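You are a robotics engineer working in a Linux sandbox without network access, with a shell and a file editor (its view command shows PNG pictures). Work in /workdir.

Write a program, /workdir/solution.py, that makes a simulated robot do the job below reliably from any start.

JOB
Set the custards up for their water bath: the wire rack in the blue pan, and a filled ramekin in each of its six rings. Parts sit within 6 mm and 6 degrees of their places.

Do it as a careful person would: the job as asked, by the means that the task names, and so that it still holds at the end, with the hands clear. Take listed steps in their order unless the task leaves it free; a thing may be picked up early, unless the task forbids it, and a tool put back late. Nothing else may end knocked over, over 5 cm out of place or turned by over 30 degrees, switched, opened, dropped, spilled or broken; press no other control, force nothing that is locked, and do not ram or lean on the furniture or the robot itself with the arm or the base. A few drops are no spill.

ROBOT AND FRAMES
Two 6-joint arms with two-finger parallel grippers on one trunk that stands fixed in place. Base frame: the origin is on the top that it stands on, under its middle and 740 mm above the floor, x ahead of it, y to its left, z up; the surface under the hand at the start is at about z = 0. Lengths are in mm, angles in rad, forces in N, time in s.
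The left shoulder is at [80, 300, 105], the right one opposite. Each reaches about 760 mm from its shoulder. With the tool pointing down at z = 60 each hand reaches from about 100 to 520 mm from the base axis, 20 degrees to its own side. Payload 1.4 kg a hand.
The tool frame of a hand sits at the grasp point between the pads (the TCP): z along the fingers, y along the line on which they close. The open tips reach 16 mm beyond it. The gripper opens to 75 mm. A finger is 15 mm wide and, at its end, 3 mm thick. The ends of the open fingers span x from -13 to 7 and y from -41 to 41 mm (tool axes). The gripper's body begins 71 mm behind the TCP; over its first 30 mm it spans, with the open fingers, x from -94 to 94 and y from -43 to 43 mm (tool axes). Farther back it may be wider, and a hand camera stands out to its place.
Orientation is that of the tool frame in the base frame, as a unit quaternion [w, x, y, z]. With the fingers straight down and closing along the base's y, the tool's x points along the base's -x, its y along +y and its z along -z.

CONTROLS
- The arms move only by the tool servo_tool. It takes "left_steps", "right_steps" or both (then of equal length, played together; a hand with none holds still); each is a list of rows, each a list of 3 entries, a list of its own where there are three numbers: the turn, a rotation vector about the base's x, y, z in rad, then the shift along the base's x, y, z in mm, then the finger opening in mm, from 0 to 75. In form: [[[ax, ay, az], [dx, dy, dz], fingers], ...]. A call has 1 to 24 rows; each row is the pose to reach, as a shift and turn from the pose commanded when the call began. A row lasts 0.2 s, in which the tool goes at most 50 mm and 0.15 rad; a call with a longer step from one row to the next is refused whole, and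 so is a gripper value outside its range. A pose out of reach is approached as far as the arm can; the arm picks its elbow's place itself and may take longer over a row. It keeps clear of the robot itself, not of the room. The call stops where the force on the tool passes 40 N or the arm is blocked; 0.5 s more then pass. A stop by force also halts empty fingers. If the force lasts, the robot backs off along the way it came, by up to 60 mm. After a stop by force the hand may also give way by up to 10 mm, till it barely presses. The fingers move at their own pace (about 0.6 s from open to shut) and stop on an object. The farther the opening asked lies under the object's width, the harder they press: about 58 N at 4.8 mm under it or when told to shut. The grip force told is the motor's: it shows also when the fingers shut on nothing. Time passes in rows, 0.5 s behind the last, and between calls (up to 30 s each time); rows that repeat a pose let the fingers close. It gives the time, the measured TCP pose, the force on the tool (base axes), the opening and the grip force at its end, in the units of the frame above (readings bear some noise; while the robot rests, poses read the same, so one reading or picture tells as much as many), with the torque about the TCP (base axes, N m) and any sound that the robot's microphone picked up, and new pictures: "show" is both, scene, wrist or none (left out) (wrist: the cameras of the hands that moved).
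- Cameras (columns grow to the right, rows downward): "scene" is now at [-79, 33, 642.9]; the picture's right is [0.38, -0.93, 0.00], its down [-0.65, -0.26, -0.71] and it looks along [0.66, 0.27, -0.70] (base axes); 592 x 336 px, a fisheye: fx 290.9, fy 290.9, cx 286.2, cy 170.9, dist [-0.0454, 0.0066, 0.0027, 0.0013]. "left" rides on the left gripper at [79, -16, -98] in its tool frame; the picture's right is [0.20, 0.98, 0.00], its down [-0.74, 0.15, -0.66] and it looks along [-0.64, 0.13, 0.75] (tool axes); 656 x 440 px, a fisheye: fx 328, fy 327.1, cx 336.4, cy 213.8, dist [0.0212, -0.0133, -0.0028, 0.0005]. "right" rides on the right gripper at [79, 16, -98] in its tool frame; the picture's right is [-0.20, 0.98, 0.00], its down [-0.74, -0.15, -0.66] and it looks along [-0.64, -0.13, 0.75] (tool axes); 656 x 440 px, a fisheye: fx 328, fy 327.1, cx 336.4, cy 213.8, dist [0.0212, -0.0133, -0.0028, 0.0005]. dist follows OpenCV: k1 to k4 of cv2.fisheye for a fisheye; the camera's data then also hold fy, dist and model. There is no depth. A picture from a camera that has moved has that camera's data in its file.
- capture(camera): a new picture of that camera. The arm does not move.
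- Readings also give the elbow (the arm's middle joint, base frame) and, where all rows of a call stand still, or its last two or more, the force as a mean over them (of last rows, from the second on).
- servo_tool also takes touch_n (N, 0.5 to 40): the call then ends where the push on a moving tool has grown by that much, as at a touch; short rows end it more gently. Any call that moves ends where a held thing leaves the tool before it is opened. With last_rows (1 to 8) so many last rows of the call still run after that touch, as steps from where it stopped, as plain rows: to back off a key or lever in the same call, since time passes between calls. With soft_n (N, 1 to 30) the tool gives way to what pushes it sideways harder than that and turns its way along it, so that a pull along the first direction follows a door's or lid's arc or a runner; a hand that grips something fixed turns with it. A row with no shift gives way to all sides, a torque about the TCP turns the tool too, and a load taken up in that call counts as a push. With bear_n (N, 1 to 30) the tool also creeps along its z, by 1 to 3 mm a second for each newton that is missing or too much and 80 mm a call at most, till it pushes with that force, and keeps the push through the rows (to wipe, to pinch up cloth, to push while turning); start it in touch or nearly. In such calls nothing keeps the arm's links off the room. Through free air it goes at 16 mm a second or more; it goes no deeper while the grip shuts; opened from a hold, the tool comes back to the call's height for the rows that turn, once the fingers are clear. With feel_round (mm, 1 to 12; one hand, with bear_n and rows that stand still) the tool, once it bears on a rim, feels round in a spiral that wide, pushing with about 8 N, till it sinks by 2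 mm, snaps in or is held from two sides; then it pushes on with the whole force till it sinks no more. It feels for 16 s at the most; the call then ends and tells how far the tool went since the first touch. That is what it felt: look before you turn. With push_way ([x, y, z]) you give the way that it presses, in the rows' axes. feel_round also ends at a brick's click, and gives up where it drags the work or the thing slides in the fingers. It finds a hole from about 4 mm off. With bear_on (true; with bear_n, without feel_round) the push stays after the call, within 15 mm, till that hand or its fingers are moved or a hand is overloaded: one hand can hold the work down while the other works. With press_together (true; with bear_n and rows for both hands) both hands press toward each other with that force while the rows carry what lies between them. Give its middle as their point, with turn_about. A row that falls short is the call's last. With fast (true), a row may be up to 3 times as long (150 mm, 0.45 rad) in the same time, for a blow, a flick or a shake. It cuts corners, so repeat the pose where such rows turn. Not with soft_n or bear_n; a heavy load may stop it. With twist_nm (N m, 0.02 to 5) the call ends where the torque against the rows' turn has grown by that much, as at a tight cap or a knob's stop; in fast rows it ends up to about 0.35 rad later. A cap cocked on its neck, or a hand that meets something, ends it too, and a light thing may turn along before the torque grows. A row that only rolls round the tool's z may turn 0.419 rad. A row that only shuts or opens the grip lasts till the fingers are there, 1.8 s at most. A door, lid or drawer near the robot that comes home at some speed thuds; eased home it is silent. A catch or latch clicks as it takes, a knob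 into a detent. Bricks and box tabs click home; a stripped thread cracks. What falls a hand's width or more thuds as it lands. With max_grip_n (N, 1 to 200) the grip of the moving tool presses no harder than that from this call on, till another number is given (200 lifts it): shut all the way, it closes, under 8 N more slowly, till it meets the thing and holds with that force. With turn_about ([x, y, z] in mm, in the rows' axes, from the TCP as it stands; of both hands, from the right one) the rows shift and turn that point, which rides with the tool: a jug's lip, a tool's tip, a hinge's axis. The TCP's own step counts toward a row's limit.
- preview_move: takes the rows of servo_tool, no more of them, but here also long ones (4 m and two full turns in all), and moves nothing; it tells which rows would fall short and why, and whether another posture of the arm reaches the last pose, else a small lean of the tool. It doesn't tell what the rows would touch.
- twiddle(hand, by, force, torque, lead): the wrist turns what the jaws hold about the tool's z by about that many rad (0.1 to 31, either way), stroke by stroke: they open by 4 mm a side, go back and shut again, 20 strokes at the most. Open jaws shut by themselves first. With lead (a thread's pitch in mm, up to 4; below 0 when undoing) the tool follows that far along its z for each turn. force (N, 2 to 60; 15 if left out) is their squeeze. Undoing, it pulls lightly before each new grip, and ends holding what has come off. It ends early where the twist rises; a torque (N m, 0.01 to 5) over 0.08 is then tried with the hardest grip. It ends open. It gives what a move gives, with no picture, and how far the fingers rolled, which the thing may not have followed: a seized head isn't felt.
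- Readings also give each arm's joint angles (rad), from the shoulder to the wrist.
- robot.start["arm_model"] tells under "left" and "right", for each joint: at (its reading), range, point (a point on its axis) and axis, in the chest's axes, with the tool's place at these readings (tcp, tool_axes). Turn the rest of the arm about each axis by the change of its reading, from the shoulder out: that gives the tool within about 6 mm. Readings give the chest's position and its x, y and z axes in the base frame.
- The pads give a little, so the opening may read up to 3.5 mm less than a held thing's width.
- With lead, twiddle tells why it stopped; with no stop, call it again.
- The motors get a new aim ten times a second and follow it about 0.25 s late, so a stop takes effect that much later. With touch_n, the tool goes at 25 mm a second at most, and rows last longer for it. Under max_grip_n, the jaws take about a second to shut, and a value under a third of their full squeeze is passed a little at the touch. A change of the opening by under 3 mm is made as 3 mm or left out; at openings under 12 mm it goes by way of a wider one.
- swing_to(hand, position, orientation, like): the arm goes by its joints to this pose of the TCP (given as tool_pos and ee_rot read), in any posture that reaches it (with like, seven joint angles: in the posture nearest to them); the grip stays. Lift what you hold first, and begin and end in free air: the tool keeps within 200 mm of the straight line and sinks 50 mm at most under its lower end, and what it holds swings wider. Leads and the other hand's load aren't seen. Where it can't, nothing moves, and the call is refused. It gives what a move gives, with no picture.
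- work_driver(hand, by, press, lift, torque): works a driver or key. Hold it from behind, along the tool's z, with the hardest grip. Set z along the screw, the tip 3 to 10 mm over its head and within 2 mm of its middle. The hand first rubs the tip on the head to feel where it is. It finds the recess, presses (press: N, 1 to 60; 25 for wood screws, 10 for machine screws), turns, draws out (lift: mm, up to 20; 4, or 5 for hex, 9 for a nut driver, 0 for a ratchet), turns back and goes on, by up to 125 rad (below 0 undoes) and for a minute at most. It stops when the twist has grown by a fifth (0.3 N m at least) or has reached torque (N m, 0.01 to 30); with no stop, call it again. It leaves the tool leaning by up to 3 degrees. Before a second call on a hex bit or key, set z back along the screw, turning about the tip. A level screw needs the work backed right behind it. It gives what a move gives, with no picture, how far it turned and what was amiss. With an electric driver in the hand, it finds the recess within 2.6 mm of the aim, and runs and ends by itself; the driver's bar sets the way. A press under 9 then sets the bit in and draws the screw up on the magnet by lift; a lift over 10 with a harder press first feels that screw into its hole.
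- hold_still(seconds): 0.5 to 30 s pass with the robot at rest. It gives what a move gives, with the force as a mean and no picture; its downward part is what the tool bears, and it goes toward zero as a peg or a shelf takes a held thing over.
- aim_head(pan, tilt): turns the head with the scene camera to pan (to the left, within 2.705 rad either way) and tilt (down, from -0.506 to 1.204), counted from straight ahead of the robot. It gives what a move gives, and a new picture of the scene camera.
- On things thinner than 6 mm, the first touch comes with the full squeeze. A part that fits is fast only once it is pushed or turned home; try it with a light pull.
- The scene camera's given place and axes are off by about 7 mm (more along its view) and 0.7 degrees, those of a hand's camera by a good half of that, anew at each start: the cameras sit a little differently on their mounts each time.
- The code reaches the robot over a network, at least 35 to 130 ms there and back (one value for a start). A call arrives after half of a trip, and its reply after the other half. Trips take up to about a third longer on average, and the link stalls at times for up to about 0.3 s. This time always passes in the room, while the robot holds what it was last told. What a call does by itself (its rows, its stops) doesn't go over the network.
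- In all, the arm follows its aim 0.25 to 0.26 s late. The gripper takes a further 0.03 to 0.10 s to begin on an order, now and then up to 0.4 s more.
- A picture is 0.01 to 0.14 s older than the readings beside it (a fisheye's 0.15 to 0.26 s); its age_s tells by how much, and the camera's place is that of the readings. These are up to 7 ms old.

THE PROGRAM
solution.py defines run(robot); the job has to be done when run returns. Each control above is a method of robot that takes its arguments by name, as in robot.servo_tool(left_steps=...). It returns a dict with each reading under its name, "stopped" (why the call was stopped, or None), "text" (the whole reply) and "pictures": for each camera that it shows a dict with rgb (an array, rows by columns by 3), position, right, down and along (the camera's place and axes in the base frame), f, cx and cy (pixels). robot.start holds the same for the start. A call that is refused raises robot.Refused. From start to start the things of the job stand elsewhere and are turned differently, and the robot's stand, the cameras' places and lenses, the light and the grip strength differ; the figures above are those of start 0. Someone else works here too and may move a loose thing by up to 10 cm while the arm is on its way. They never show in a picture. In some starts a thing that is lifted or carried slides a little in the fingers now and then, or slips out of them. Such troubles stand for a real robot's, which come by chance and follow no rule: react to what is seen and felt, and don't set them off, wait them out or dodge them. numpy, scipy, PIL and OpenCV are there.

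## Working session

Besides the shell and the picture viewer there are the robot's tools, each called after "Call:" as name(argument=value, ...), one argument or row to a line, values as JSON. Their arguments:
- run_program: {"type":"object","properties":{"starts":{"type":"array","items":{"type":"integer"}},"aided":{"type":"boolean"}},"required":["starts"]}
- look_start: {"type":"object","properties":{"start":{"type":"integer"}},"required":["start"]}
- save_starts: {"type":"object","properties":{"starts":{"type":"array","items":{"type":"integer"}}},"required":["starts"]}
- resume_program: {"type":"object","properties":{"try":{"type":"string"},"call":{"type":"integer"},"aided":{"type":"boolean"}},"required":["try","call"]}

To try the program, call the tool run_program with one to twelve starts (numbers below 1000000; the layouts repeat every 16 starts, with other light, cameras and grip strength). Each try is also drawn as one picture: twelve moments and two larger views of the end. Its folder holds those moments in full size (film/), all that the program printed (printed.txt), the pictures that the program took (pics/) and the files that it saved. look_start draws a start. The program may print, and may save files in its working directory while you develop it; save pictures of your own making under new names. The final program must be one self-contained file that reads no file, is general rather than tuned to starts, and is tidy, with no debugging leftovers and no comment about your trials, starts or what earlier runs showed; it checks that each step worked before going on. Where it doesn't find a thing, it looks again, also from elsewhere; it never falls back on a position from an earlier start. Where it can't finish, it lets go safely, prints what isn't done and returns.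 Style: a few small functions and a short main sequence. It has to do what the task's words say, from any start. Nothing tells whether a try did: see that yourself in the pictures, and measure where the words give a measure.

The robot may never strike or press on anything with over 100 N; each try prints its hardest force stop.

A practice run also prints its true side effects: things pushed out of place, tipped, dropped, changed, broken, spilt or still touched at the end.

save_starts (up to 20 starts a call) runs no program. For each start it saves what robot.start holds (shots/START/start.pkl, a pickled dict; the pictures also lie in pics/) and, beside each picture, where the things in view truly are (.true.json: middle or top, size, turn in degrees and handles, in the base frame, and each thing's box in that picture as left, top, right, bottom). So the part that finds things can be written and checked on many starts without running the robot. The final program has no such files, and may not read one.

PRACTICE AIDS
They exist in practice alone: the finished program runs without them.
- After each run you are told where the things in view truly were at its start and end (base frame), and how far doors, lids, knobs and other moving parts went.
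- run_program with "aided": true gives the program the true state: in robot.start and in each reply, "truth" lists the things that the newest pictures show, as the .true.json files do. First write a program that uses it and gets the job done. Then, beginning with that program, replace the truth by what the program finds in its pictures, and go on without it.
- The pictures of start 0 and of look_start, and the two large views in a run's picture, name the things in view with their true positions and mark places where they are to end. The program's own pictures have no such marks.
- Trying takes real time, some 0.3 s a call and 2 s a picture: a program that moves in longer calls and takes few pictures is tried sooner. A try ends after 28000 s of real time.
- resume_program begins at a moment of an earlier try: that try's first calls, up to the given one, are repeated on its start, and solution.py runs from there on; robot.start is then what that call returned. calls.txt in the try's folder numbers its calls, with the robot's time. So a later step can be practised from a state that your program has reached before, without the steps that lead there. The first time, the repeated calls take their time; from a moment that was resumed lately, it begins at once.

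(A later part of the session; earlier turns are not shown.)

View /workdir/pics/a.png

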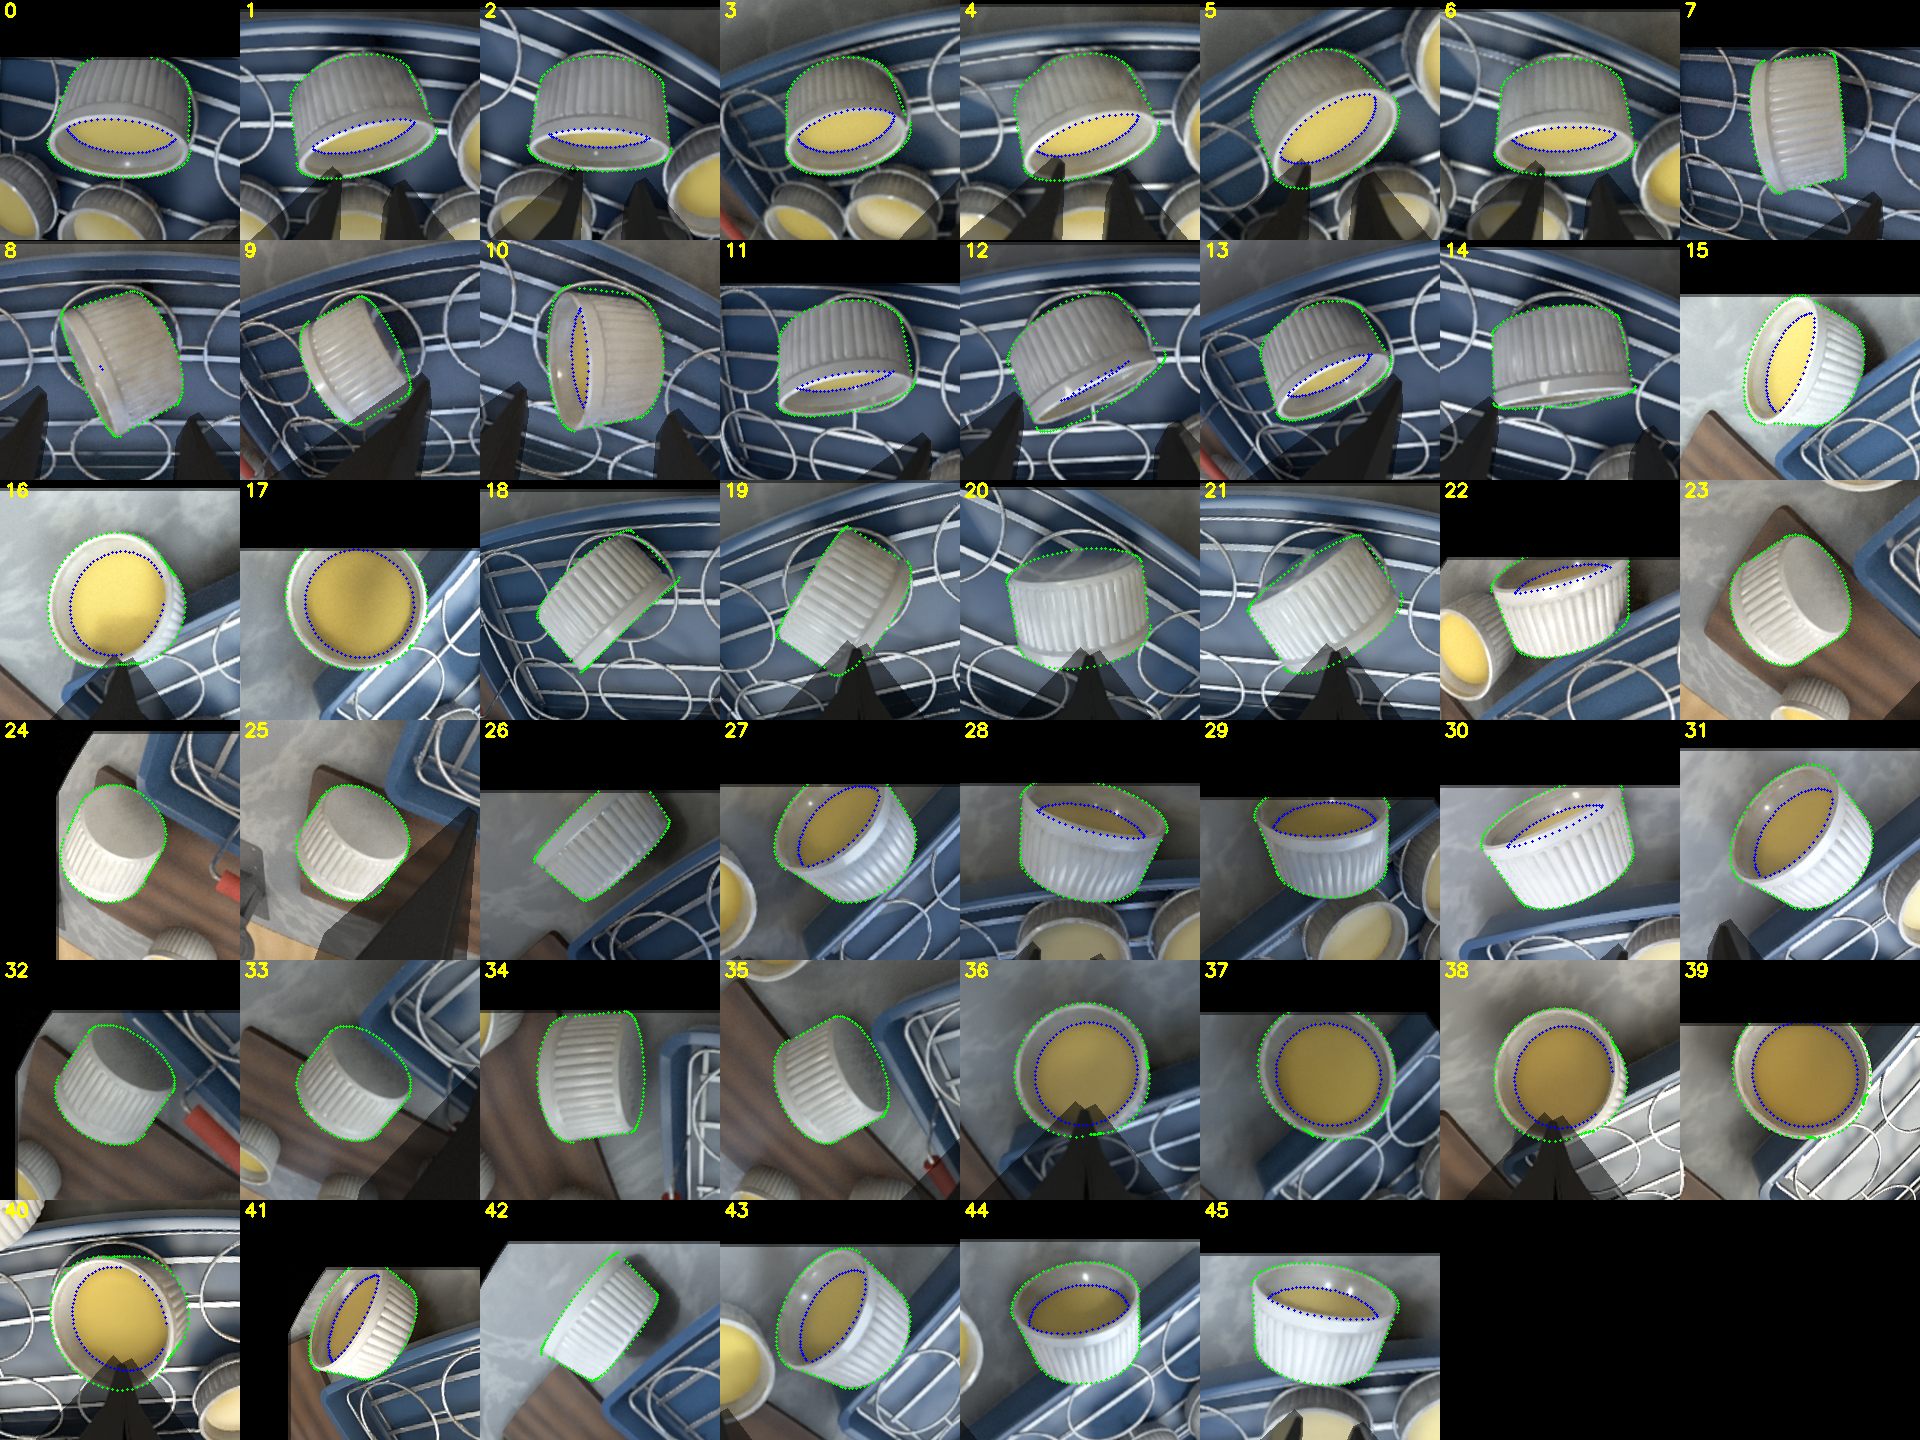

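```bash
cd /workdir; wc -l src/*.py; cat src/p4_task.py
```

```text
  126 src/p1_geom.py
  431 src/p2_vision.py
  188 src/p3_arm.py
  534 src/p4_task.py
 1279 total


# ---------------------------------------------------------------- moving about

WARY_Z = 175.0                   # of the empty hand while the rack may lie propped on the pan's rim
RIM_Z = 95.0, 132.0, 158.0       # of a carried ramekin: over the board, over the others, over the rack's handles
RACK_Z = 80.0                    # of the carried rack's feet
APART = 250.0                    # between the middles of rack and pan when the one is clear of the other
RING_OPENING, WALL_OPENING = 46.0, 22.0


def hand_pose(position, heading, lean):
    """The tool pointing down, its fingers leaning towards the heading."""
    return level_pose(position, heading) @ turn([0, -lean, 0]) @ POINTING_DOWN


def around(arm, heading, radius, height=0.0):
    return arm.base @ turn(UP * heading) @ shift([radius, 0, height])


def rise(arm):
    """Take the empty hand straight up, leaning it outwards as far as the reach demands."""
    if arm.tool[2, 3] < arm.cruise - 10:
        above = shift(UP * (arm.cruise - arm.tool[2, 3])) @ arm.tool
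        across = turn(UP * arm.bearing_to(above))[:3, 1]
        poses = [nudged(above, np.r_[-lean * across, 0, 0, 0]) for lean in range(0, 45, 4)]
        arm.move(next(filter(arm.reaches, poses), above), 30)


def park(arm):
    heading = 45 if arm.side == "left" else -30
    pose = hand_pose(around(arm, heading, 260, arm.cruise)[:3, 3], heading, 15)
    if gap(arm.tool, pose) > 15:
        rise(arm)
        arm.swing(pose)


def vantage(arm, target, swivel, back, height):
    """A tool pose from which the camera sees the target, the hand turned by about swivel from the arm's direction."""
    for z, farther, extra, lean in product((height, min(height, 135)), (0, 70, 140), (0, 40, -40, 70, -70), range(5, 50, 5)):
        heading = arm.bearing_to(target) + swivel + extra
        spot = level_pose(target[:3, 3], heading) @ shift([-back - farther - 2 * lean, 0, 0])
        spot = around(arm, arm.bearing_to(spot), max(gap(spot, arm.base), 175), z)
        pose = hand_pose(spot[:3, 3], heading, lean)
        right, down, ahead = apply(inverse(pose @ arm.mount), target[:3, 3])
        if abs(right) < 0.7 * ahead and down > -0.45 * ahead and arm.reaches(pose):
            return pose
    raise Trouble("a thing lies out of reach")


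def look_down_on(arm, target, swivel=0, back=20, height=None):
    pose = vantage(arm, target, swivel, back, height or arm.cruise)
    rise(arm)
    arm.swing(pose)
    return arm.look()


def grasp(arm, thing, pose, grip, opening):
    """Bring the open fingers to the grip, a tool pose in the thing's frame, and shut them."""
    arm.set_fingers(opening)
    for height, pace in ((40, 25), (4, 12)):
        arm.move(pose @ shift(UP * height) @ grip, pace)
        seen = locate(arm.look(), thing, pose)
        if gap(seen, pose) > 25:
            raise Trouble(f"the {thing.name} has been moved")
        pose = seen
    if np.linalg.norm(arm.settle(pose @ grip)[3:]) > 6:
        raise Trouble(f"the hand cannot get at the {thing.name}")
    arm.set_fingers(0)
    if not arm.holds:
        raise Trouble(f"the fingers missed the {thing.name}")
    arm.held = inverse(arm.tool) @ pose


def carry(arm, thing, pose, pace=25.0, within=np.inf):
    """Take what the hand holds to the pose and see how it sits in the fingers; gives the picture."""
    arm.settle(pose, pace, within)
    view = arm.look()
    if not arm.holds:
        raise Trouble(f"the {thing.name} slipped out of the fingers")
    arm.held = inverse(arm.tool) @ locate(view, thing, arm.load)
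    return view


def lower(arm, pose):
    """Ease the load down to the pose or till it rests, which the arm shows by lagging; gives the height left."""
    over, lag = arm.load[2, 3] - pose[2, 3], 0.0
    while over > 0.5 and lag < 10:
        step = min(max(over / 2, 5), 10)
        arm.move(shift(UP * (over - step)) @ pose)
        over, before = arm.load[2, 3] - pose[2, 3], over
        lag += step - (before - over)
    return over


def let_go(arm, opening):
    arm.set_fingers(opening)
    arm.move(shift(UP * 30) @ arm.tool, 12)
    rise(arm)


def free_hand(arm):
    """Put back what the hand still holds, along the way it came, and lift the hand clear."""
    if arm.holds:
        origin, *way = arm.trail or [arm.load]
        for pose in reversed(way):
            if gap(pose, arm.load) > 10 or pose[2, 3] > arm.load[2, 3] + 10:
                arm.move(pose, 20)
        lower(arm, shift(UP * -10) @ origin)
        let_go(arm, arm.width + 18)
    arm.held = np.eye(4)
    rise(arm)


# ---------------------------------------------------------------- what is known of the table

class Job:
    def __init__(self, robot):
        self.robot, self.left, self.right = robot, Arm(robot, "left"), Arm(robot, "right")
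        self.pan = self.rack = None
        self.setbacks = 0     # in the step at hand
        self.drift = np.array([2.0, -1.3])  # of the rack, in its axes, as the leaning hand bears down on it
        self.filled = set()   # numbers of the rings that hold a ramekin
        self.loose = []       # poses of the other ramekins

    def bath(self, *rings):
        """The rack as it looks in the pan, with the ramekins set so far and perhaps others in these rings."""
        return RACK._replace(outline=partial(bath_outline, self.filled.union(rings)), may_tilt=False)

    def seat(self, ring):
        return self.rack @ shift(RINGS[ring] + UP * SEAT_Z)

    def find_bath(self, view, *rings):
        self.rack = locate(view, self.bath(*rings), self.rack, 130)
        self.pan = shift(UP * -PAN_FLOOR) @ self.rack

    def clearance(self, points):
        """Least distance from the points to the pan, the handles, the leaflet, the ramekins and the robot."""
        x, y, z = apply(inverse(self.pan), points).T
        gaps = [np.maximum(np.abs(box_distance(x, y, PAN_X, PAN_Y) + 3.5) - 3.5, z - PAN_H),
                np.maximum(box_distance(np.abs(x) - HANDLE_X, y, 6.5, 36), z - HANDLE_Z - 10),
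                np.maximum(PAN_Y + 15 + 0.4 * z - y, np.abs(x) - 225)]
        posts = [(cup, RIM_R) for cup in self.loose + [self.seat(ring) for ring in self.filled]]
        posts += [(foot @ shift(UP * 300), 70) for foot in (self.left.base, self.right.base, np.eye(4))]
        for post, radius in posts:
            x, y, z = apply(inverse(post), points).T
            gaps.append(np.maximum(np.hypot(x, y) - radius, z))
        return np.min(gaps)


def table_views(job):
    """Pictures of the table: from the head with the arms out of the way, then from the hands."""
    park(job.left)
    park(job.right)
    for pan, tilt in ((0.0, 0.9), (-0.5, 0.9), (0.55, 0.85), (0.0, 1.15)):
        yield View(job.robot.aim_head(pan=pan, tilt=tilt)["pictures"]["scene"])
    for arm, inwards in ((job.left, -1), (job.right, 1)):
        for heading, radius in product((-20, 20, 60), (400, 220)):
            yield look_down_on(arm, around(arm, inwards * heading, radius))
        park(arm)


def look_into_pan(job):
    return look_down_on(job.left, job.pan, heading_of(job.pan) + 90 - job.left.bearing_to(job.pan), 45)


def find_pan(job):
    for view in table_views(job):
        found = best_fit(view, pan_outline, candidates(view, PAN, np.array([350.0, 150, 0]), 350, 5), (1, 5, 20, 8))
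        snap("head pan", view, [(pan_outline, found.pose)]); note("head pan", found.match, int(found.count), p6(found.pose))  # dev
        if found.match > 0.7 and found.count > 110:
            return levelled(facing(found.pose, -90, 180), 0)
    raise Trouble("cannot find the pan")


def sight_pan(job):
    """Find the pan with the hand's camera; if it is clear, also its far end from the posture that sets the rack in."""
    job.pan = locate(look_into_pan(job), PAN, job.pan, 130, LEVEL)
    if gap(job.rack, job.pan) > APART:
        end = job.pan @ shift([PAN_X, -30, 0])
        view = look_down_on(job.left, end, heading_of(end) - job.left.bearing_to(end), 25, 90)
        job.pan = locate(view, PAN, job.pan, 130, (0.5, 1, 6, 2))


def find_rack(job):
    """Seek the rack on the table and, as it may have fallen there, on the pan's rim."""
    arm = job.left
    spots = [around(arm, *place) for place in ((40, 400), (10, 270), (70, 400), (5, 400), (-30, 400), (-60, 400))]
    for spot in spots if job.rack is None else [job.rack] + spots:
        for _ in range(2):   # what is only glimpsed gets a second look
            view = look_down_on(arm, spot)
            guesses = [pose for z in (0, 22, 45) for pose in candidates(view, RACK, np.r_[spot[:2, 3], z], 200, 5)]
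            found = best_fit(view, rack_outline, guesses, LOOSE)
            found = best_fit(view, rack_outline, leanings(found.pose), LOOSE)
            snap("find rack", view, [(rack_outline, found.pose)]); note("find rack", found.match, int(found.count), p6(found.pose))  # dev
            if found.match > 0.7 and found.count > 200:
                return found.pose
            if found.match < 0.55:
                break
            spot = found.pose
    raise Trouble("cannot find the rack")


def calibrate(arm, thing, pose, height):
    """Learn the arm's errors from several views of a level thing; gives the thing's pose."""
    for count, (swivel, aside) in enumerate(((25, 50), (0, -60), (-35, 10))):
        target = level_pose(pose[:3, 3], arm.bearing_to(pose)) @ shift([0, aside, 0])
        view = look_down_on(arm, target, swivel, 40)
        guesses = [view.pose @ turn([x, y, 0]) @ inverse(view.pose) @ pose for x, y in product((0, -4, 4, -8, 8), repeat=2)]
        seen = locate(view, thing, best_fit(view, thing.outline, guesses, LOOSE).pose, 60, LOOSE)
        pose = arm.learn(seen, height, count > 0)
    return pose


def find_ramekins(job):
    """Note the ramekins that are not in their rings, the nearest to the left arm first; gives the picture."""
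    seats = [job.seat(ring) for ring in job.filled]
    for view in table_views(job):
        cups = ramekins_in(view, np.array([350.0, 50]), 480, 20, AFAR)
        job.loose = sorted((cup for cup in cups if all(gap(cup, seat) > 50 for seat in seats)),
                           key=partial(gap, job.left.base))
        if job.loose:
            return view
    raise Trouble("cannot find another ramekin")


def free_spot(job, view):
    """A plain, free patch of the table that both arms reach with ease."""
    colour, handy = cv2.blur(view.blue, (5, 5)), shift([170, 10, 0])

    def cost(spot):
        disc = apply(spot, np.vstack([circle(radius, UP, 16)[0] for radius in (30, 60)]))
        return (gap(spot, handy) + 400 * np.ptp(read(colour, view.pixels(disc)[None]))
                + 5 * max(0, 90 - job.clearance(spot[None, :3, 3])))

    return shift(UP * CUP_H) @ min((shift([x, y, 0]) for x in range(140, 330, 15) for y in range(-110, 140, 15)), key=cost)


# ---------------------------------------------------------------- the rack

def ring_pinch(lean):
    """Fingers inside the two middle rings, both edges of each finger on the wire."""
    return hand_pose(UP * RING_Z, 0, lean) @ shift([7.5, 0, 4.5])


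def pick_rack(job):
    arm, sighted = job.left, job.rack
    seen = locate(look_down_on(arm, sighted), RACK, sighted, 130, LOOSE)
    seen = facing(seen, arm.bearing_to(seen) - 25 if gap(seen, job.pan) > APART else -90, 180)
    for height, rack, lean in product((RACK_Z, 50, 25), (seen, seen @ turn(UP * 180)), (8, 12, 16, 21, 2, 26)):
        if all(arm.reaches(stop @ ring_pinch(lean)) for stop in (rack, rack @ shift(UP * 40), levelled(rack, height))):
            break
    else:
        raise Trouble("the rack is out of reach")
    note("PICK RACK", height, lean, p6(rack))  # dev
    grasp(arm, RACK, rack, ring_pinch(lean), RING_OPENING)
    if gap(sighted, job.pan) < 30:
        # Seen together with the pan, and now again from this posture, the rack shows how far the two views differ.
        job.pan = shift(arm.load[:3, 3] - sighted[:3, 3]) @ job.pan
    carry(arm, RACK, levelled(arm.load, height), 15)


def set_in_pan(job):
    arm, rack = job.left, job.left.load
    if abs(heading_of(rack) - heading_of(job.pan)) > 20:
        # The rack is turned well short of the leaflet; the wrist allows the last of the turn only near the pan.
        aside = job.pan @ shift([-125, -55, RACK_Z])
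        spot = shift([min(rack[0, 3], aside[0, 3]), rack[1, 3], RACK_Z])
        turned = max(heading_of(aside), arm.bearing_to(spot) - 100)
        for heading in (heading_of(rack), (heading_of(rack) + turned) / 2):
            arm.move(spot @ turn(UP * heading))
        carry(arm, RACK, spot @ turn(UP * turned))
        carry(arm, RACK, aside)
    carry(arm, RACK, levelled(job.pan, RACK_Z))
    view = carry(arm, RACK, levelled(job.pan, job.pan[2, 3] + 62), 12, 2)
    hide_rack(view, arm.load)
    pan = fit(view, pan_outline, job.pan, (0.7, 2, 4, 2), 6)
    snap("pan", view, [(pan_outline, pan.pose)]); note("HOVER pan", pan.match, int(pan.count), p6(pan.pose), step_between(job.pan, pan.pose))  # dev
    if pan.match < 0.6 or gap(pan.pose, job.pan) > 10:
        raise Trouble("the pan is not where it was seen")
    place = levelled(pan.pose, pan.pose[2, 3] + PAN_FLOOR) @ shift([*-job.drift, 0])
    arm.settle(shift(UP * 28) @ place, 10, 1.5)
    if lower(arm, shift(UP * -2) @ place) > 12:
        raise Trouble("the rack has caught on the pan's rim")
    job.rack = arm.load
    let_go(arm, RING_OPENING)


def rack_in_place(job, just_set=False):
    """Whether the rack lies flat in the middle of the pan."""
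    view = look_into_pan(job)
    job.rack = facing(locate(view, job.bath()._replace(may_tilt=True), job.rack, 130), heading_of(job.pan), 180)
    pan = best_fit(view, pan_outline, around_guess(job.rack @ shift(UP * -PAN_FLOOR), 4), FLAT, 5)
    miss = inverse(pan.pose) @ job.rack
    note("RACK MISS", pan.match, step_between(pan.pose, job.rack), tilt_of(job.rack), job.rack[2, 3])  # dev
    if pan.match < 0.7 or tilt_of(job.rack) > 3.5 or job.rack[2, 3] > PAN_H / 2:
        return False
    if just_set:
        job.drift += miss[:2, 3] / 2
    return abs(heading_of(miss)) < 3 and gap(miss, np.eye(4)) < min(3.2 + job.setbacks / 2, 4.5)


def set_rack(job):
    job.left.cruise = WARY_Z
    job.pan = find_pan(job)
    job.rack = find_rack(job)
    if not job.left.sightings:
        job.rack = calibrate(job.left, RACK, job.rack, 0)
    if gap(job.rack, job.pan) > 30 or not rack_in_place(job):
        sight_pan(job)
        pick_rack(job)
        set_in_pan(job)
        if not rack_in_place(job, just_set=True):
            raise Trouble("the rack does not sit in the middle of the pan")
    job.left.cruise = TRAVEL_Z
    job.rack = calibrate(job.left, job.bath(), job.rack, PAN_FLOOR)


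# ---------------------------------------------------------------- the ramekins

# Points on the fingers' outer edges and on the gripper's body, in the tool frame.
FINGER_EDGES = [(7, 2.5, 16), (8, 7, -12), (8.5, 18, -40)], [(-5, 2.5, 16), (-24, 7, -10), (-46, 18, -42)]
HAND = np.vstack([finger_points(polyline(edge, 8)[0], side, WALL_OPENING) for side in (-1, 1) for edge in FINGER_EDGES]
                 + list(product((-48, 14, 55, 94), (-40, 0, 40), (-75, -100))))


def wall_pinch(side, lean):
    """Fingers flat on the wall at the ramekin's left or right side, their tips above the custard."""
    wall = shift([0, side * (RIM_R - 2.6), -4.5]) @ turn([-side * TAPER, 0, 0])
    return wall @ hand_pose([0, 0, 0], 0, lean) @ shift([1.5, 0, -11])


def waypoint(arm, cup):
    """The place near a ramekin's at which the arm moves freely."""
    return around(arm, np.clip(arm.bearing_to(cup), -60, 60), np.clip(gap(cup, arm.base) - 90, 260, 380))


def carry_height(job, start, end):
    """The least height at which a ramekin passes clear of everything from the one place to the other."""
    foot = np.vstack([circle(RIM_R + 12, [x, y, -CUP_H], 16)[0] for x, y in np.linspace(start[:2, 3], end[:2, 3], 20)])
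    heights = RIM_Z if len(job.loose) + len(job.filled) >= 5 else RIM_Z[1:]   # an unseen one may stand anywhere
    return next((z for z in heights if job.clearance(foot + UP * z) > 20), RIM_Z[-1])


def lift_for(job, arm, pose):
    """Lift the ramekin as high as its way to the pose demands; gives the pose at that height."""
    height = carry_height(job, arm.load, pose)
    if height > arm.load[2, 3] + 5:
        arm.move(levelled(arm.load, height + 3), 15)
    return levelled(pose, height)


def best_posture(job, arm, cup, grip):
    """The cost of working on a ramekin at this pose with this grip, and its frame turned to suit best."""
    options, height = [], carry_height(job, cup, waypoint(arm, cup))
    for swivel in range(-90, 91, 15):
        pose = facing(cup, arm.bearing_to(cup) + swivel)
        options.append((abs(swivel) / 8 + 3 * max(0, 12 - job.clearance(apply(pose @ grip, HAND))), pose))
    for cost, pose in sorted(options, key=lambda option: option[0]):
        if all(arm.reaches(stop @ grip) for stop in (levelled(pose, height), pose @ shift(UP * 40), pose)):
            return cost, pose
    return np.inf, cup


def best_pinch(job, arm, cup, goal):
    """The grip that suits both the ramekin and its goal best, and the ramekin's frame for it.

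    After a setback, the two sides of the ramekin are favoured by turns.
    """
    best, shunned = (np.inf, None, None), (-1) ** job.setbacks
    for lean, side in product(range(12, 50, 5), (-1, 1)):
        if lean < best[0]:
            grip = wall_pinch(side, lean)
            cost, pose = best_posture(job, arm, cup, grip)
            if cost < np.inf:
                cost += lean + best_posture(job, arm, goal, grip)[0] + (side == shunned) * 5 * job.setbacks
            if cost < best[0]:
                best = (cost, grip, pose)
                note("   pinch", side, lean, cost, heading_of(pose) - arm.bearing_to(pose))  # dev
    if best[1] is None:
        raise Trouble("a ramekin is out of reach")
    return best[1:]


def pick_ramekin(job, arm, cup, goal):
    """Take up the loose ramekin nearest to that pose, with a grip that also suits the goal."""
    seats = [job.seat(ring) for ring in job.filled]
    view = look_down_on(arm, cup)
    seen = ramekins_in(view, cup[:3, 3], 170, 8, LOOSE)
    seen = sorted((other for other in seen if all(gap(other, seat) > 40 for seat in seats)), key=partial(gap, cup))
    if not seen or gap(seen[0], cup) > 60:
        if tilt_of(cup) < 25:
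            raise Trouble("a ramekin is not where it was seen")
        seen.insert(0, locate(view, RAMEKIN, cup))   # one that lies askew may hide its custard
    job.loose = seen[1:] + [other for other in job.loose if all(gap(other, known) > 55 for known in seen + [cup])]
    grip, cup = best_pinch(job, arm, seen[0], goal)
    grasp(arm, RAMEKIN, cup, grip, WALL_OPENING + 6)
    carry(arm, RAMEKIN, shift(UP * 25) @ cup, 8)
    carry(arm, RAMEKIN, lift_for(job, arm, waypoint(arm, cup)), 20)


def set_on_table(job, arm, spot):
    spot = best_posture(job, arm, spot, inverse(arm.held))[1]
    arm.move(lift_for(job, arm, waypoint(arm, spot)))
    carry(arm, RAMEKIN, lift_for(job, arm, spot), 20)
    carry(arm, RAMEKIN, shift(UP * 22) @ spot, 15)
    lower(arm, shift(UP * -8) @ spot)
    cup = arm.load
    let_go(arm, WALL_OPENING)
    return cup


def sight_ring(job, pose, pace, within=np.inf):
    """Carry the ramekin to the pose, and find the rack anew in the same picture."""
    view = carry(job.left, RAMEKIN, pose, pace, within)
    hide_ramekin(view, job.left.load)
    job.find_bath(view)


def set_in_ring(job, ring):
    arm = job.left
    sight_ring(job, lift_for(job, arm, waypoint(arm, job.seat(ring))), 25)
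    seat = best_posture(job, arm, job.seat(ring), inverse(arm.held))[1]
    sight_ring(job, lift_for(job, arm, seat), 20, 3)
    for _ in range(3):
        for height in (45, 27):
            sight_ring(job, shift(UP * height) @ facing(job.seat(ring), heading_of(seat)), 12, 2)
        seat = facing(job.seat(ring), heading_of(seat))
        arm.settle(shift(UP * 24) @ seat, within=1.5)
        over = lower(arm, shift(UP * -2) @ seat)
        note("OVER", over, step_between(seat, arm.load))  # dev
        if over < 12:
            return let_go(arm, WALL_OPENING)
    raise Trouble("a ramekin has caught on its ring")


def wedged_in(seat):
    """Poses in which a ramekin that fell on this seat may have come to lie."""
    middle = seat @ shift(UP * -12)
    return [middle @ turn(tilt * axis) @ shift(UP * CUP_H / 2) for tilt in (35, 60) for axis in circle(1, 0, 8)[0]]


def inspect_ring(job, ring):
    """Note whether a ramekin sits right in the ring; gives one that is in the ring's way instead, if any."""
    job.filled.discard(ring)
    view = look_down_on(job.left, job.seat(ring), (0, -25, 25)[job.setbacks % 3], 10)
    job.find_bath(view, ring)
    seat = job.seat(ring)
    cup = fit(view, partial(ramekin_outline, in_ring=True), seat, CLOSE, 4)
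    placed = inverse(seat) @ cup.pose
    snap("seated", view, [(partial(ramekin_outline, in_ring=True), cup.pose)]); note("RING", ring, cup.match, int(cup.count), placed[:3, 3], tilt_of(placed))  # dev
    if cup.match > 0.7 and tilt_of(placed) < 5 and np.hypot(*placed[:2, 3]) < 6 and abs(placed[2, 3]) < 6:
        job.filled.add(ring)
        return None
    for cup in ramekins_in(view, seat[:3, 3], 100, 5, LOOSE):
        if gap(cup, seat) < 85:
            return cup
    bare = fit(view, partial(empty_ring_outline, ring, job.filled), job.rack, FIXED, 1)
    note("BARE", ring, bare.match, int(bare.count))  # dev
    if bare.match > 0.55 and bare.count > 12:
        return None
    cup = best_fit(view, ramekin_outline, wedged_in(seat), LOOSE)
    snap("wedged", view, [(ramekin_outline, cup.pose)]); note("WEDGED", cup.match, int(cup.count), p6(cup.pose))  # dev
    if cup.match < 0.7 or cup.count < 50:
        raise Trouble(f"cannot tell whether ring {ring + 1} is empty")
    return cup.pose


def fetch_ramekin(job):
    """The pose of a ramekin that the left arm can take; one that is too far is first brought nearer."""
    view = find_ramekins(job)
    if len(job.loose) + len(job.filled) < 6 and job.setbacks < 8:   # one that fell into the pan is hard to see from afar
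        for ring in sorted(set(range(6)) - job.filled):
            astray = inspect_ring(job, ring)
            if astray is not None:
                return astray
    cup = job.loose[job.setbacks // 3 % len(job.loose)]
    arm = min(job.left, job.right, key=lambda arm: gap(cup, arm.base))
    if gap(cup, job.left.base) > 460 or (arm is job.right and (cup[0, 3] < 120 or job.setbacks % 3 == 2)):
        park(job.left)
        if not arm.sightings and job.setbacks < 2:
            calibrate(arm, job.bath(), job.rack, PAN_FLOOR)
        spot = free_spot(job, view)
        note("RELAY", arm.side, p6(cup), p6(spot))  # dev
        pick_ramekin(job, arm, cup, spot)
        cup = set_on_table(job, arm, spot)
    park(job.right)
    return cup


def fill_ring(job, ring):
    park(job.right)
    astray = inspect_ring(job, ring)
    if ring not in job.filled:
        cup = fetch_ramekin(job) if astray is None else astray
        note("FILL", ring, p6(cup))  # dev
        pick_ramekin(job, job.left, cup, job.seat(ring))
        set_in_ring(job, ring)
        inspect_ring(job, ring)
    if ring not in job.filled:
        raise Trouble(f"the ramekin does not sit right in ring {ring + 1}")


# ---------------------------------------------------------------- the job

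def persist(job, step, *arguments):
    """Try a step till it works, freeing the hands after each setback; gives whether it did."""
    for job.setbacks in range(12):
        try:
            for arm in (job.left, job.right):
                free_hand(arm)
            step(job, *arguments)
            return True
        except (Trouble, job.robot.Refused) as trouble:
            print("Setback:", trouble)
            note("SETBACK", job.left.reading["time_s"], trouble)  # dev
    return False


def stand_clear(job):
    park(job.left)
    park(job.right)


def run(robot):
    job = Job(robot)
    if persist(job, set_rack):
        for ring in list(range(6)) * 2:   # the second round checks each ring once more
            persist(job, fill_ring, ring)
        empty = [ring + 1 for ring in range(6) if ring not in job.filled]
        print(f"Not done: no ramekin sits in rings {empty}." if empty else "The rack and all six ramekins are set.")
    else:
        print("Not done: the rack is not in the pan, and no ramekin is set.")
    persist(job, stand_clear)
```

```bash
cd /workdir; cat src/p1_geom.py src/p3_arm.py
```

```text
"""Set the wire rack in the blue pan, then a filled ramekin in each of its six rings.

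The head camera tells roughly where things are. Every grasp and every setting down is
steered by the hand's camera, which fits outline models of the things to its pictures.
Lengths are in mm, angles in degrees unless named otherwise; poses are 4 x 4 matrices.
"""
from collections import namedtuple
from functools import partial
from itertools import product

import cv2
import numpy as np
from scipy.optimize import least_squares
from scipy.spatial.transform import Rotation

UP = np.array([0.0, 0.0, 1.0])

# Ramekin: the origin is in the middle of its rim.
RIM_R, BEAD_R, CUP_H, TAPER = 44.2, 2.0, 49.0, 5.0
FOOT_R, FOOT_DEPTH, CUSTARD_R, CUSTARD_DEPTH = 40.7, 44.3, 35.9, 16.5
# Rack and pan: the origin is under the middle, x runs along the long side.
RING_R, RING_Z, BAR_Z, HANDLE_X, HANDLE_Z = 44.75, 28.3, 8.7, 156.0, 88.0
RINGS = [np.array([x, y, 0.0]) for y in (54.0, -54.0) for x in (-108.0, 0.0, 108.0)]
SEAT_Z = 57.7
PAN_X, PAN_Y, PAN_H, PAN_FLANGE, PAN_FLOOR = 173.0, 118.0, 50.0, 8.0, 3.5


# ---------------------------------------------------------------- geometry

def unit(v):
    return v / (np.linalg.norm(v, axis=-1, keepdims=True) + 1e-12)


def turn(vector):
    """Pose that turns by a rotation vector given in degrees."""
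    pose = np.eye(4)
    pose[:3, :3] = cv2.Rodrigues(np.radians(np.asarray(vector, float)))[0]
    return pose


def shift(vector):
    pose = np.eye(4)
    pose[:3, 3] = vector
    return pose


def frame(position, axes):
    pose = shift(position)
    pose[:3, :3] = Rotation.from_matrix(np.transpose(axes)).as_matrix()
    return pose


def inverse(pose):
    return np.linalg.inv(pose)


def apply(pose, points):
    return np.asarray(points) @ pose[:3, :3].T + pose[:3, 3]


def rotation_of(pose):
    return Rotation.from_matrix(pose[:3, :3]).as_rotvec(degrees=True)


def nudged(pose, step):
    """The pose turned about its origin by step[:3] and shifted by step[3:], in base axes."""
    return shift(pose[:3, 3] + step[3:]) @ turn(step[:3]) @ shift(-pose[:3, 3]) @ pose


def step_between(start, end):
    return np.r_[rotation_of(end @ inverse(start)), end[:3, 3] - start[:3, 3]]


def level_pose(position, yaw=0.0):
    return shift(position) @ turn(UP * yaw)


def bearing(vector):
    return np.degrees(np.arctan2(vector[1], vector[0]))


def heading_of(pose):
    return bearing(pose[:3, 0])


def facing(pose, heading, period=0.01):
    """The pose turned about its own z, by a multiple of the period, to face the heading."""
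    angle = bearing(pose[:3, :3].T @ turn(UP * heading)[:3, 0])
    return pose @ turn(UP * period * round(angle / period))


def levelled(pose, height):
    return level_pose([*pose[:2, 3], height], heading_of(pose))


def tilt_of(pose):
    return np.degrees(np.arccos(np.clip(pose[2, 2], -1, 1)))


def gap(a, b):
    """Distance between two poses seen from above."""
    return np.linalg.norm(a[:2, 3] - b[:2, 3])


def box_distance(x, y, half_x, half_y):
    return np.maximum(np.abs(x) - half_x, np.abs(y) - half_y)


def polyline(corners, spacing):
    """Points along a line through the corners, and its direction at each."""
    points, along = [], []
    for a, b in zip(np.array(corners[:-1], float), np.array(corners[1:], float)):
        n = max(1, round(np.linalg.norm(b - a) / spacing))
        points.append(a + np.outer((np.arange(n) + 0.5) / n, b - a))
        along.append(np.tile(unit(b - a), (n, 1)))
    return np.vstack(points), np.vstack(along)


def circle(radius, centre, n=48):
    a = np.arange(n) * 2 * np.pi / n
    return radius * np.c_[np.cos(a), np.sin(a), 0 * a] + centre, np.c_[-np.sin(a), np.cos(a), 0 * a]


def joined(curves):
    return tuple(np.vstack(part) for part in zip(*curves))



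# ---------------------------------------------------------------- the arms

JOINTS = [0, 1, 3, 4, 5, 6]
POINTING_DOWN = turn([0, 180, 0])
TRAVEL_Z = 150.0
MM_PER_DEGREE = np.array([3, 3, 3, 1, 1, 1])

# A thing seen in the tool frame, the true height of its origin if known, and whether
# it is the thing of the sighting before.
Sighting = namedtuple("Sighting", "joints pose height again")


class Arm:
    """One arm, its camera, and a running estimate of how far its joints' readings are off."""

    def __init__(self, robot, side):
        self.robot, self.side, self.reading = robot, side, robot.start
        model, chest = robot.start["arm_model"][side], robot.start["chest position"]
        self.rest, self.limits = (np.degrees(model[key])[JOINTS] for key in ("at", "range"))
        self.axes = unit(np.array(model["axis"])[JOINTS])
        self.points = np.array(model["point"])[JOINTS] + chest
        self.rest_tool = frame(np.add(model["tcp"], chest), model["tool_axes"])
        self.base = shift(self.points[0] * [1, 1, 0])
        self.errors = np.zeros(9)
        self.sightings = []
        self.opening = min(self.width, 75.0)
        self.cruise = TRAVEL_Z   # height at which the empty hand travels
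        self.held = np.eye(4)    # pose of what the hand holds, in the tool frame
        self.trail = []          # poses that it was taken to since it was grasped
        self.mount = self.measure_mount(robot.start["pictures"][side])

    @property
    def joints(self):
        return np.degrees(self.reading[self.side + "_joint angles"])[JOINTS]

    @property
    def width(self):
        return self.reading[self.side + "_grip_width"]

    @property
    def holds(self):
        return self.opening == 0 and self.width > 1.5

    @property
    def tool(self):
        return self.true_tool(self.joints, self.errors)

    @property
    def load(self):
        """The pose of what the hand holds; of the tool, if it holds nothing."""
        return self.tool @ self.held

    def bearing_to(self, pose):
        return bearing(pose[:3, 3] - self.base[:3, 3])

    def chain(self, joints):
        """The tool's pose at these joint angles, and how it changes with each of them."""
        pose, points, axes = np.eye(4), [], []
        for point, axis, angle in zip(self.points, self.axes, joints - self.rest):
            points.append(apply(pose, point))
            axes.append(pose[:3, :3] @ axis)
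            link = turn(axis * angle)
            link[:3, 3] = point - link[:3, :3] @ point
            pose = pose @ link
        pose = pose @ self.rest_tool
        return pose, np.hstack([axes, np.radians(np.cross(axes, pose[:3, 3] - points))]).T

    def true_tool(self, joints, errors):
        return shift(errors[6:]) @ self.chain(joints + errors[:6])[0]

    def solve(self, pose, joints=None, margin=0.5):
        """Joint readings that bring the tool to the pose or near it, and the miss that is left."""
        if joints is None:
            joints = self.rest + np.eye(6)[0] * self.axes[0, 2] * self.bearing_to(pose)
        low, high = self.limits[:, 0] + margin, self.limits[:, 1] - margin
        for _ in range(25):
            reached, slope = self.chain(joints + self.errors[:6])
            miss = step_between(shift(self.errors[6:]) @ reached, pose) * MM_PER_DEGREE
            if np.linalg.norm(miss) < 0.05:
                break
            slope, damping = slope * MM_PER_DEGREE[:, None], 0.01 + 0.02 * np.linalg.norm(miss)
            for _ in range(2):
                step = np.linalg.solve(slope.T @ slope + damping * np.eye(6), slope.T @ miss)
                slope[:, np.where(step < 0, joints <= low, joints >= high)] = 0
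            joints = np.clip(joints + step * min(1, 30 / (np.abs(step).max() + 1e-9)), low, high)
        return joints, np.linalg.norm(miss)

    def reaches(self, pose):
        """Whether the arm takes the pose with ease; the straighter its elbow, the less its wrist bends."""
        joints, miss = self.solve(pose, margin=3.0)
        return miss < 0.5 and joints[3] + self.errors[3] < min(70 + 0.28 * joints[2], 88)

    def measure_mount(self, picture):
        """The camera's pose in the tool frame, from where its picture shows the fingers."""
        view = View(picture)
        guesses = [shift(along * view.pose[:3, 2]) @ self.tool for along in (-12, -4, 4, 12)]
        fingers = best_fit(view, lambda eye: finger_outline(self.width), guesses, (0.3, 0.3, 15, 15), 4)
        return inverse(fingers.pose if fingers.match > 0.5 else self.tool) @ view.pose

    def look(self):
        """A picture from the hand, taken once the arm has come to rest."""
        before = self.tool  # dev
        self.reading = self.robot.hold_still(seconds=0.5)
        if np.abs(step_between(before, self.tool)).max() > 0.5: note("CREPT", step_between(before, self.tool))  # dev
        view = View(self.robot.capture(camera=self.side)["pictures"][self.side], self.tool @ self.mount)
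        hide_fingers(view, self.tool, self.width)
        return view

    def learn(self, pose, height, again):
        """Refine the joints' errors from a level thing just seen; gives its corrected pose."""
        seen = inverse(self.tool) @ pose
        self.sightings.append(Sighting(self.joints, seen, height, again))

        def misfit(errors):
            poses = [self.true_tool(s.joints, errors) @ s.pose for s in self.sightings]
            terms = [errors[:6] / [1.5, 1.5, 1.5, 3, 3, 3],
                     (self.true_tool(self.rest, errors) - self.rest_tool)[:3, 3] / 5]
            for s, now, before in zip(self.sightings, poses, poses[:1] + poses):
                terms.append(np.arcsinh(np.r_[np.degrees(now[:2, 2]) / 0.6, (now[2, 3] - s.height) / 2]))
                if s.again:
                    terms.append(np.arcsinh(step_between(before, now)[2:5] / [0.6, 2.5, 2.5]))
            return np.concatenate(terms)

        self.errors = least_squares(misfit, self.errors, max_nfev=30).x
        note("learn", self.side, self.errors, p6(self.tool @ seen))  # dev
        return self.tool @ seen

    def send(self, steps):
        rows = [[np.radians(step[:3]).tolist(), step[3:].tolist(), self.opening] for step in steps]
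        self.reading = self.robot.servo_tool(**{self.side + "_steps": rows})
        if self.reading["stopped"]:
            raise Trouble(self.reading["stopped"])

    def play(self, path):
        """Drive through these joint readings, a row each; if the hand stays far behind, stop pressing."""
        poses = [self.chain(joints)[0] for joints in [self.joints, *path]]
        for first in range(0, len(path), 24):
            self.send([step_between(poses[first], pose) for pose in poses[first + 1:first + 25]])
        lag = step_between(poses[-1], self.chain(self.joints)[0])
        behind = np.linalg.norm(lag[3:] * [1, 1, 0.5])
        if behind > 14:
            self.send([lag * share for share in eased(np.linalg.norm(lag * MM_PER_DEGREE) / 15)])
        if behind > 28:
            raise Trouble("the hand is held up")

    def move(self, pose, pace=25.0):
        """Take the load straight to the pose, by at most pace mm a row."""
        start = self.load
        self.trail.append(start)
        step = step_between(start, pose)
        length = max(np.linalg.norm(step[3:]), np.linalg.norm(step[:3]) * 6)
        path = [self.joints]
        for share in eased(length / pace):
            path.append(self.solve(nudged(start, step * share) @ inverse(self.held), path[-1])[0])
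        self.play(path[1:])

    def settle(self, pose, pace=15.0, within=2.0):
        """Move to the pose, then take up what the soft joints leave over; gives the step that is still missing."""
        self.move(pose, pace)
        pushed = np.zeros(6)
        for _ in range(3):
            miss = step_between(self.load, pose)
            pushed += 0.7 * miss
            if np.linalg.norm(miss * [2, 2, 2, 1, 1, 1]) < within or np.hypot(*pushed[3:5]) > 10 or pushed[5] < -12:
                break
            self.move(nudged(self.load, 0.7 * miss))
        return step_between(self.load, pose)

    def swing(self, pose):
        """Take the empty hand to the pose by turning the joints evenly."""
        start, end = self.joints, self.solve(pose)[0]
        probe = [self.chain(joints)[0] for joints in np.linspace(start, end, 9)]
        steps = np.array([step_between(a, b) for a, b in zip(probe, probe[1:])])
        rows = 8 * max(np.linalg.norm(steps[:, :3], axis=1).max() / 7.5, np.linalg.norm(steps[:, 3:], axis=1).max() / 44)
        self.play([start + (end - start) * share for share in eased(rows)])

    def set_fingers(self, opening):
        self.opening, self.held, self.trail = opening, np.eye(4), []
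        self.play([self.joints] * 4)


def eased(rows):
    """Shares of a way, a row each, that start and end gently and never step over 1 / rows."""
    count = int(np.ceil(rows)) + 2
    steps = np.minimum(np.minimum(np.arange(count), np.arange(count)[::-1]) + 1, 3.0)
    return np.r_[np.cumsum(steps) / steps.sum(), 1.0]
```

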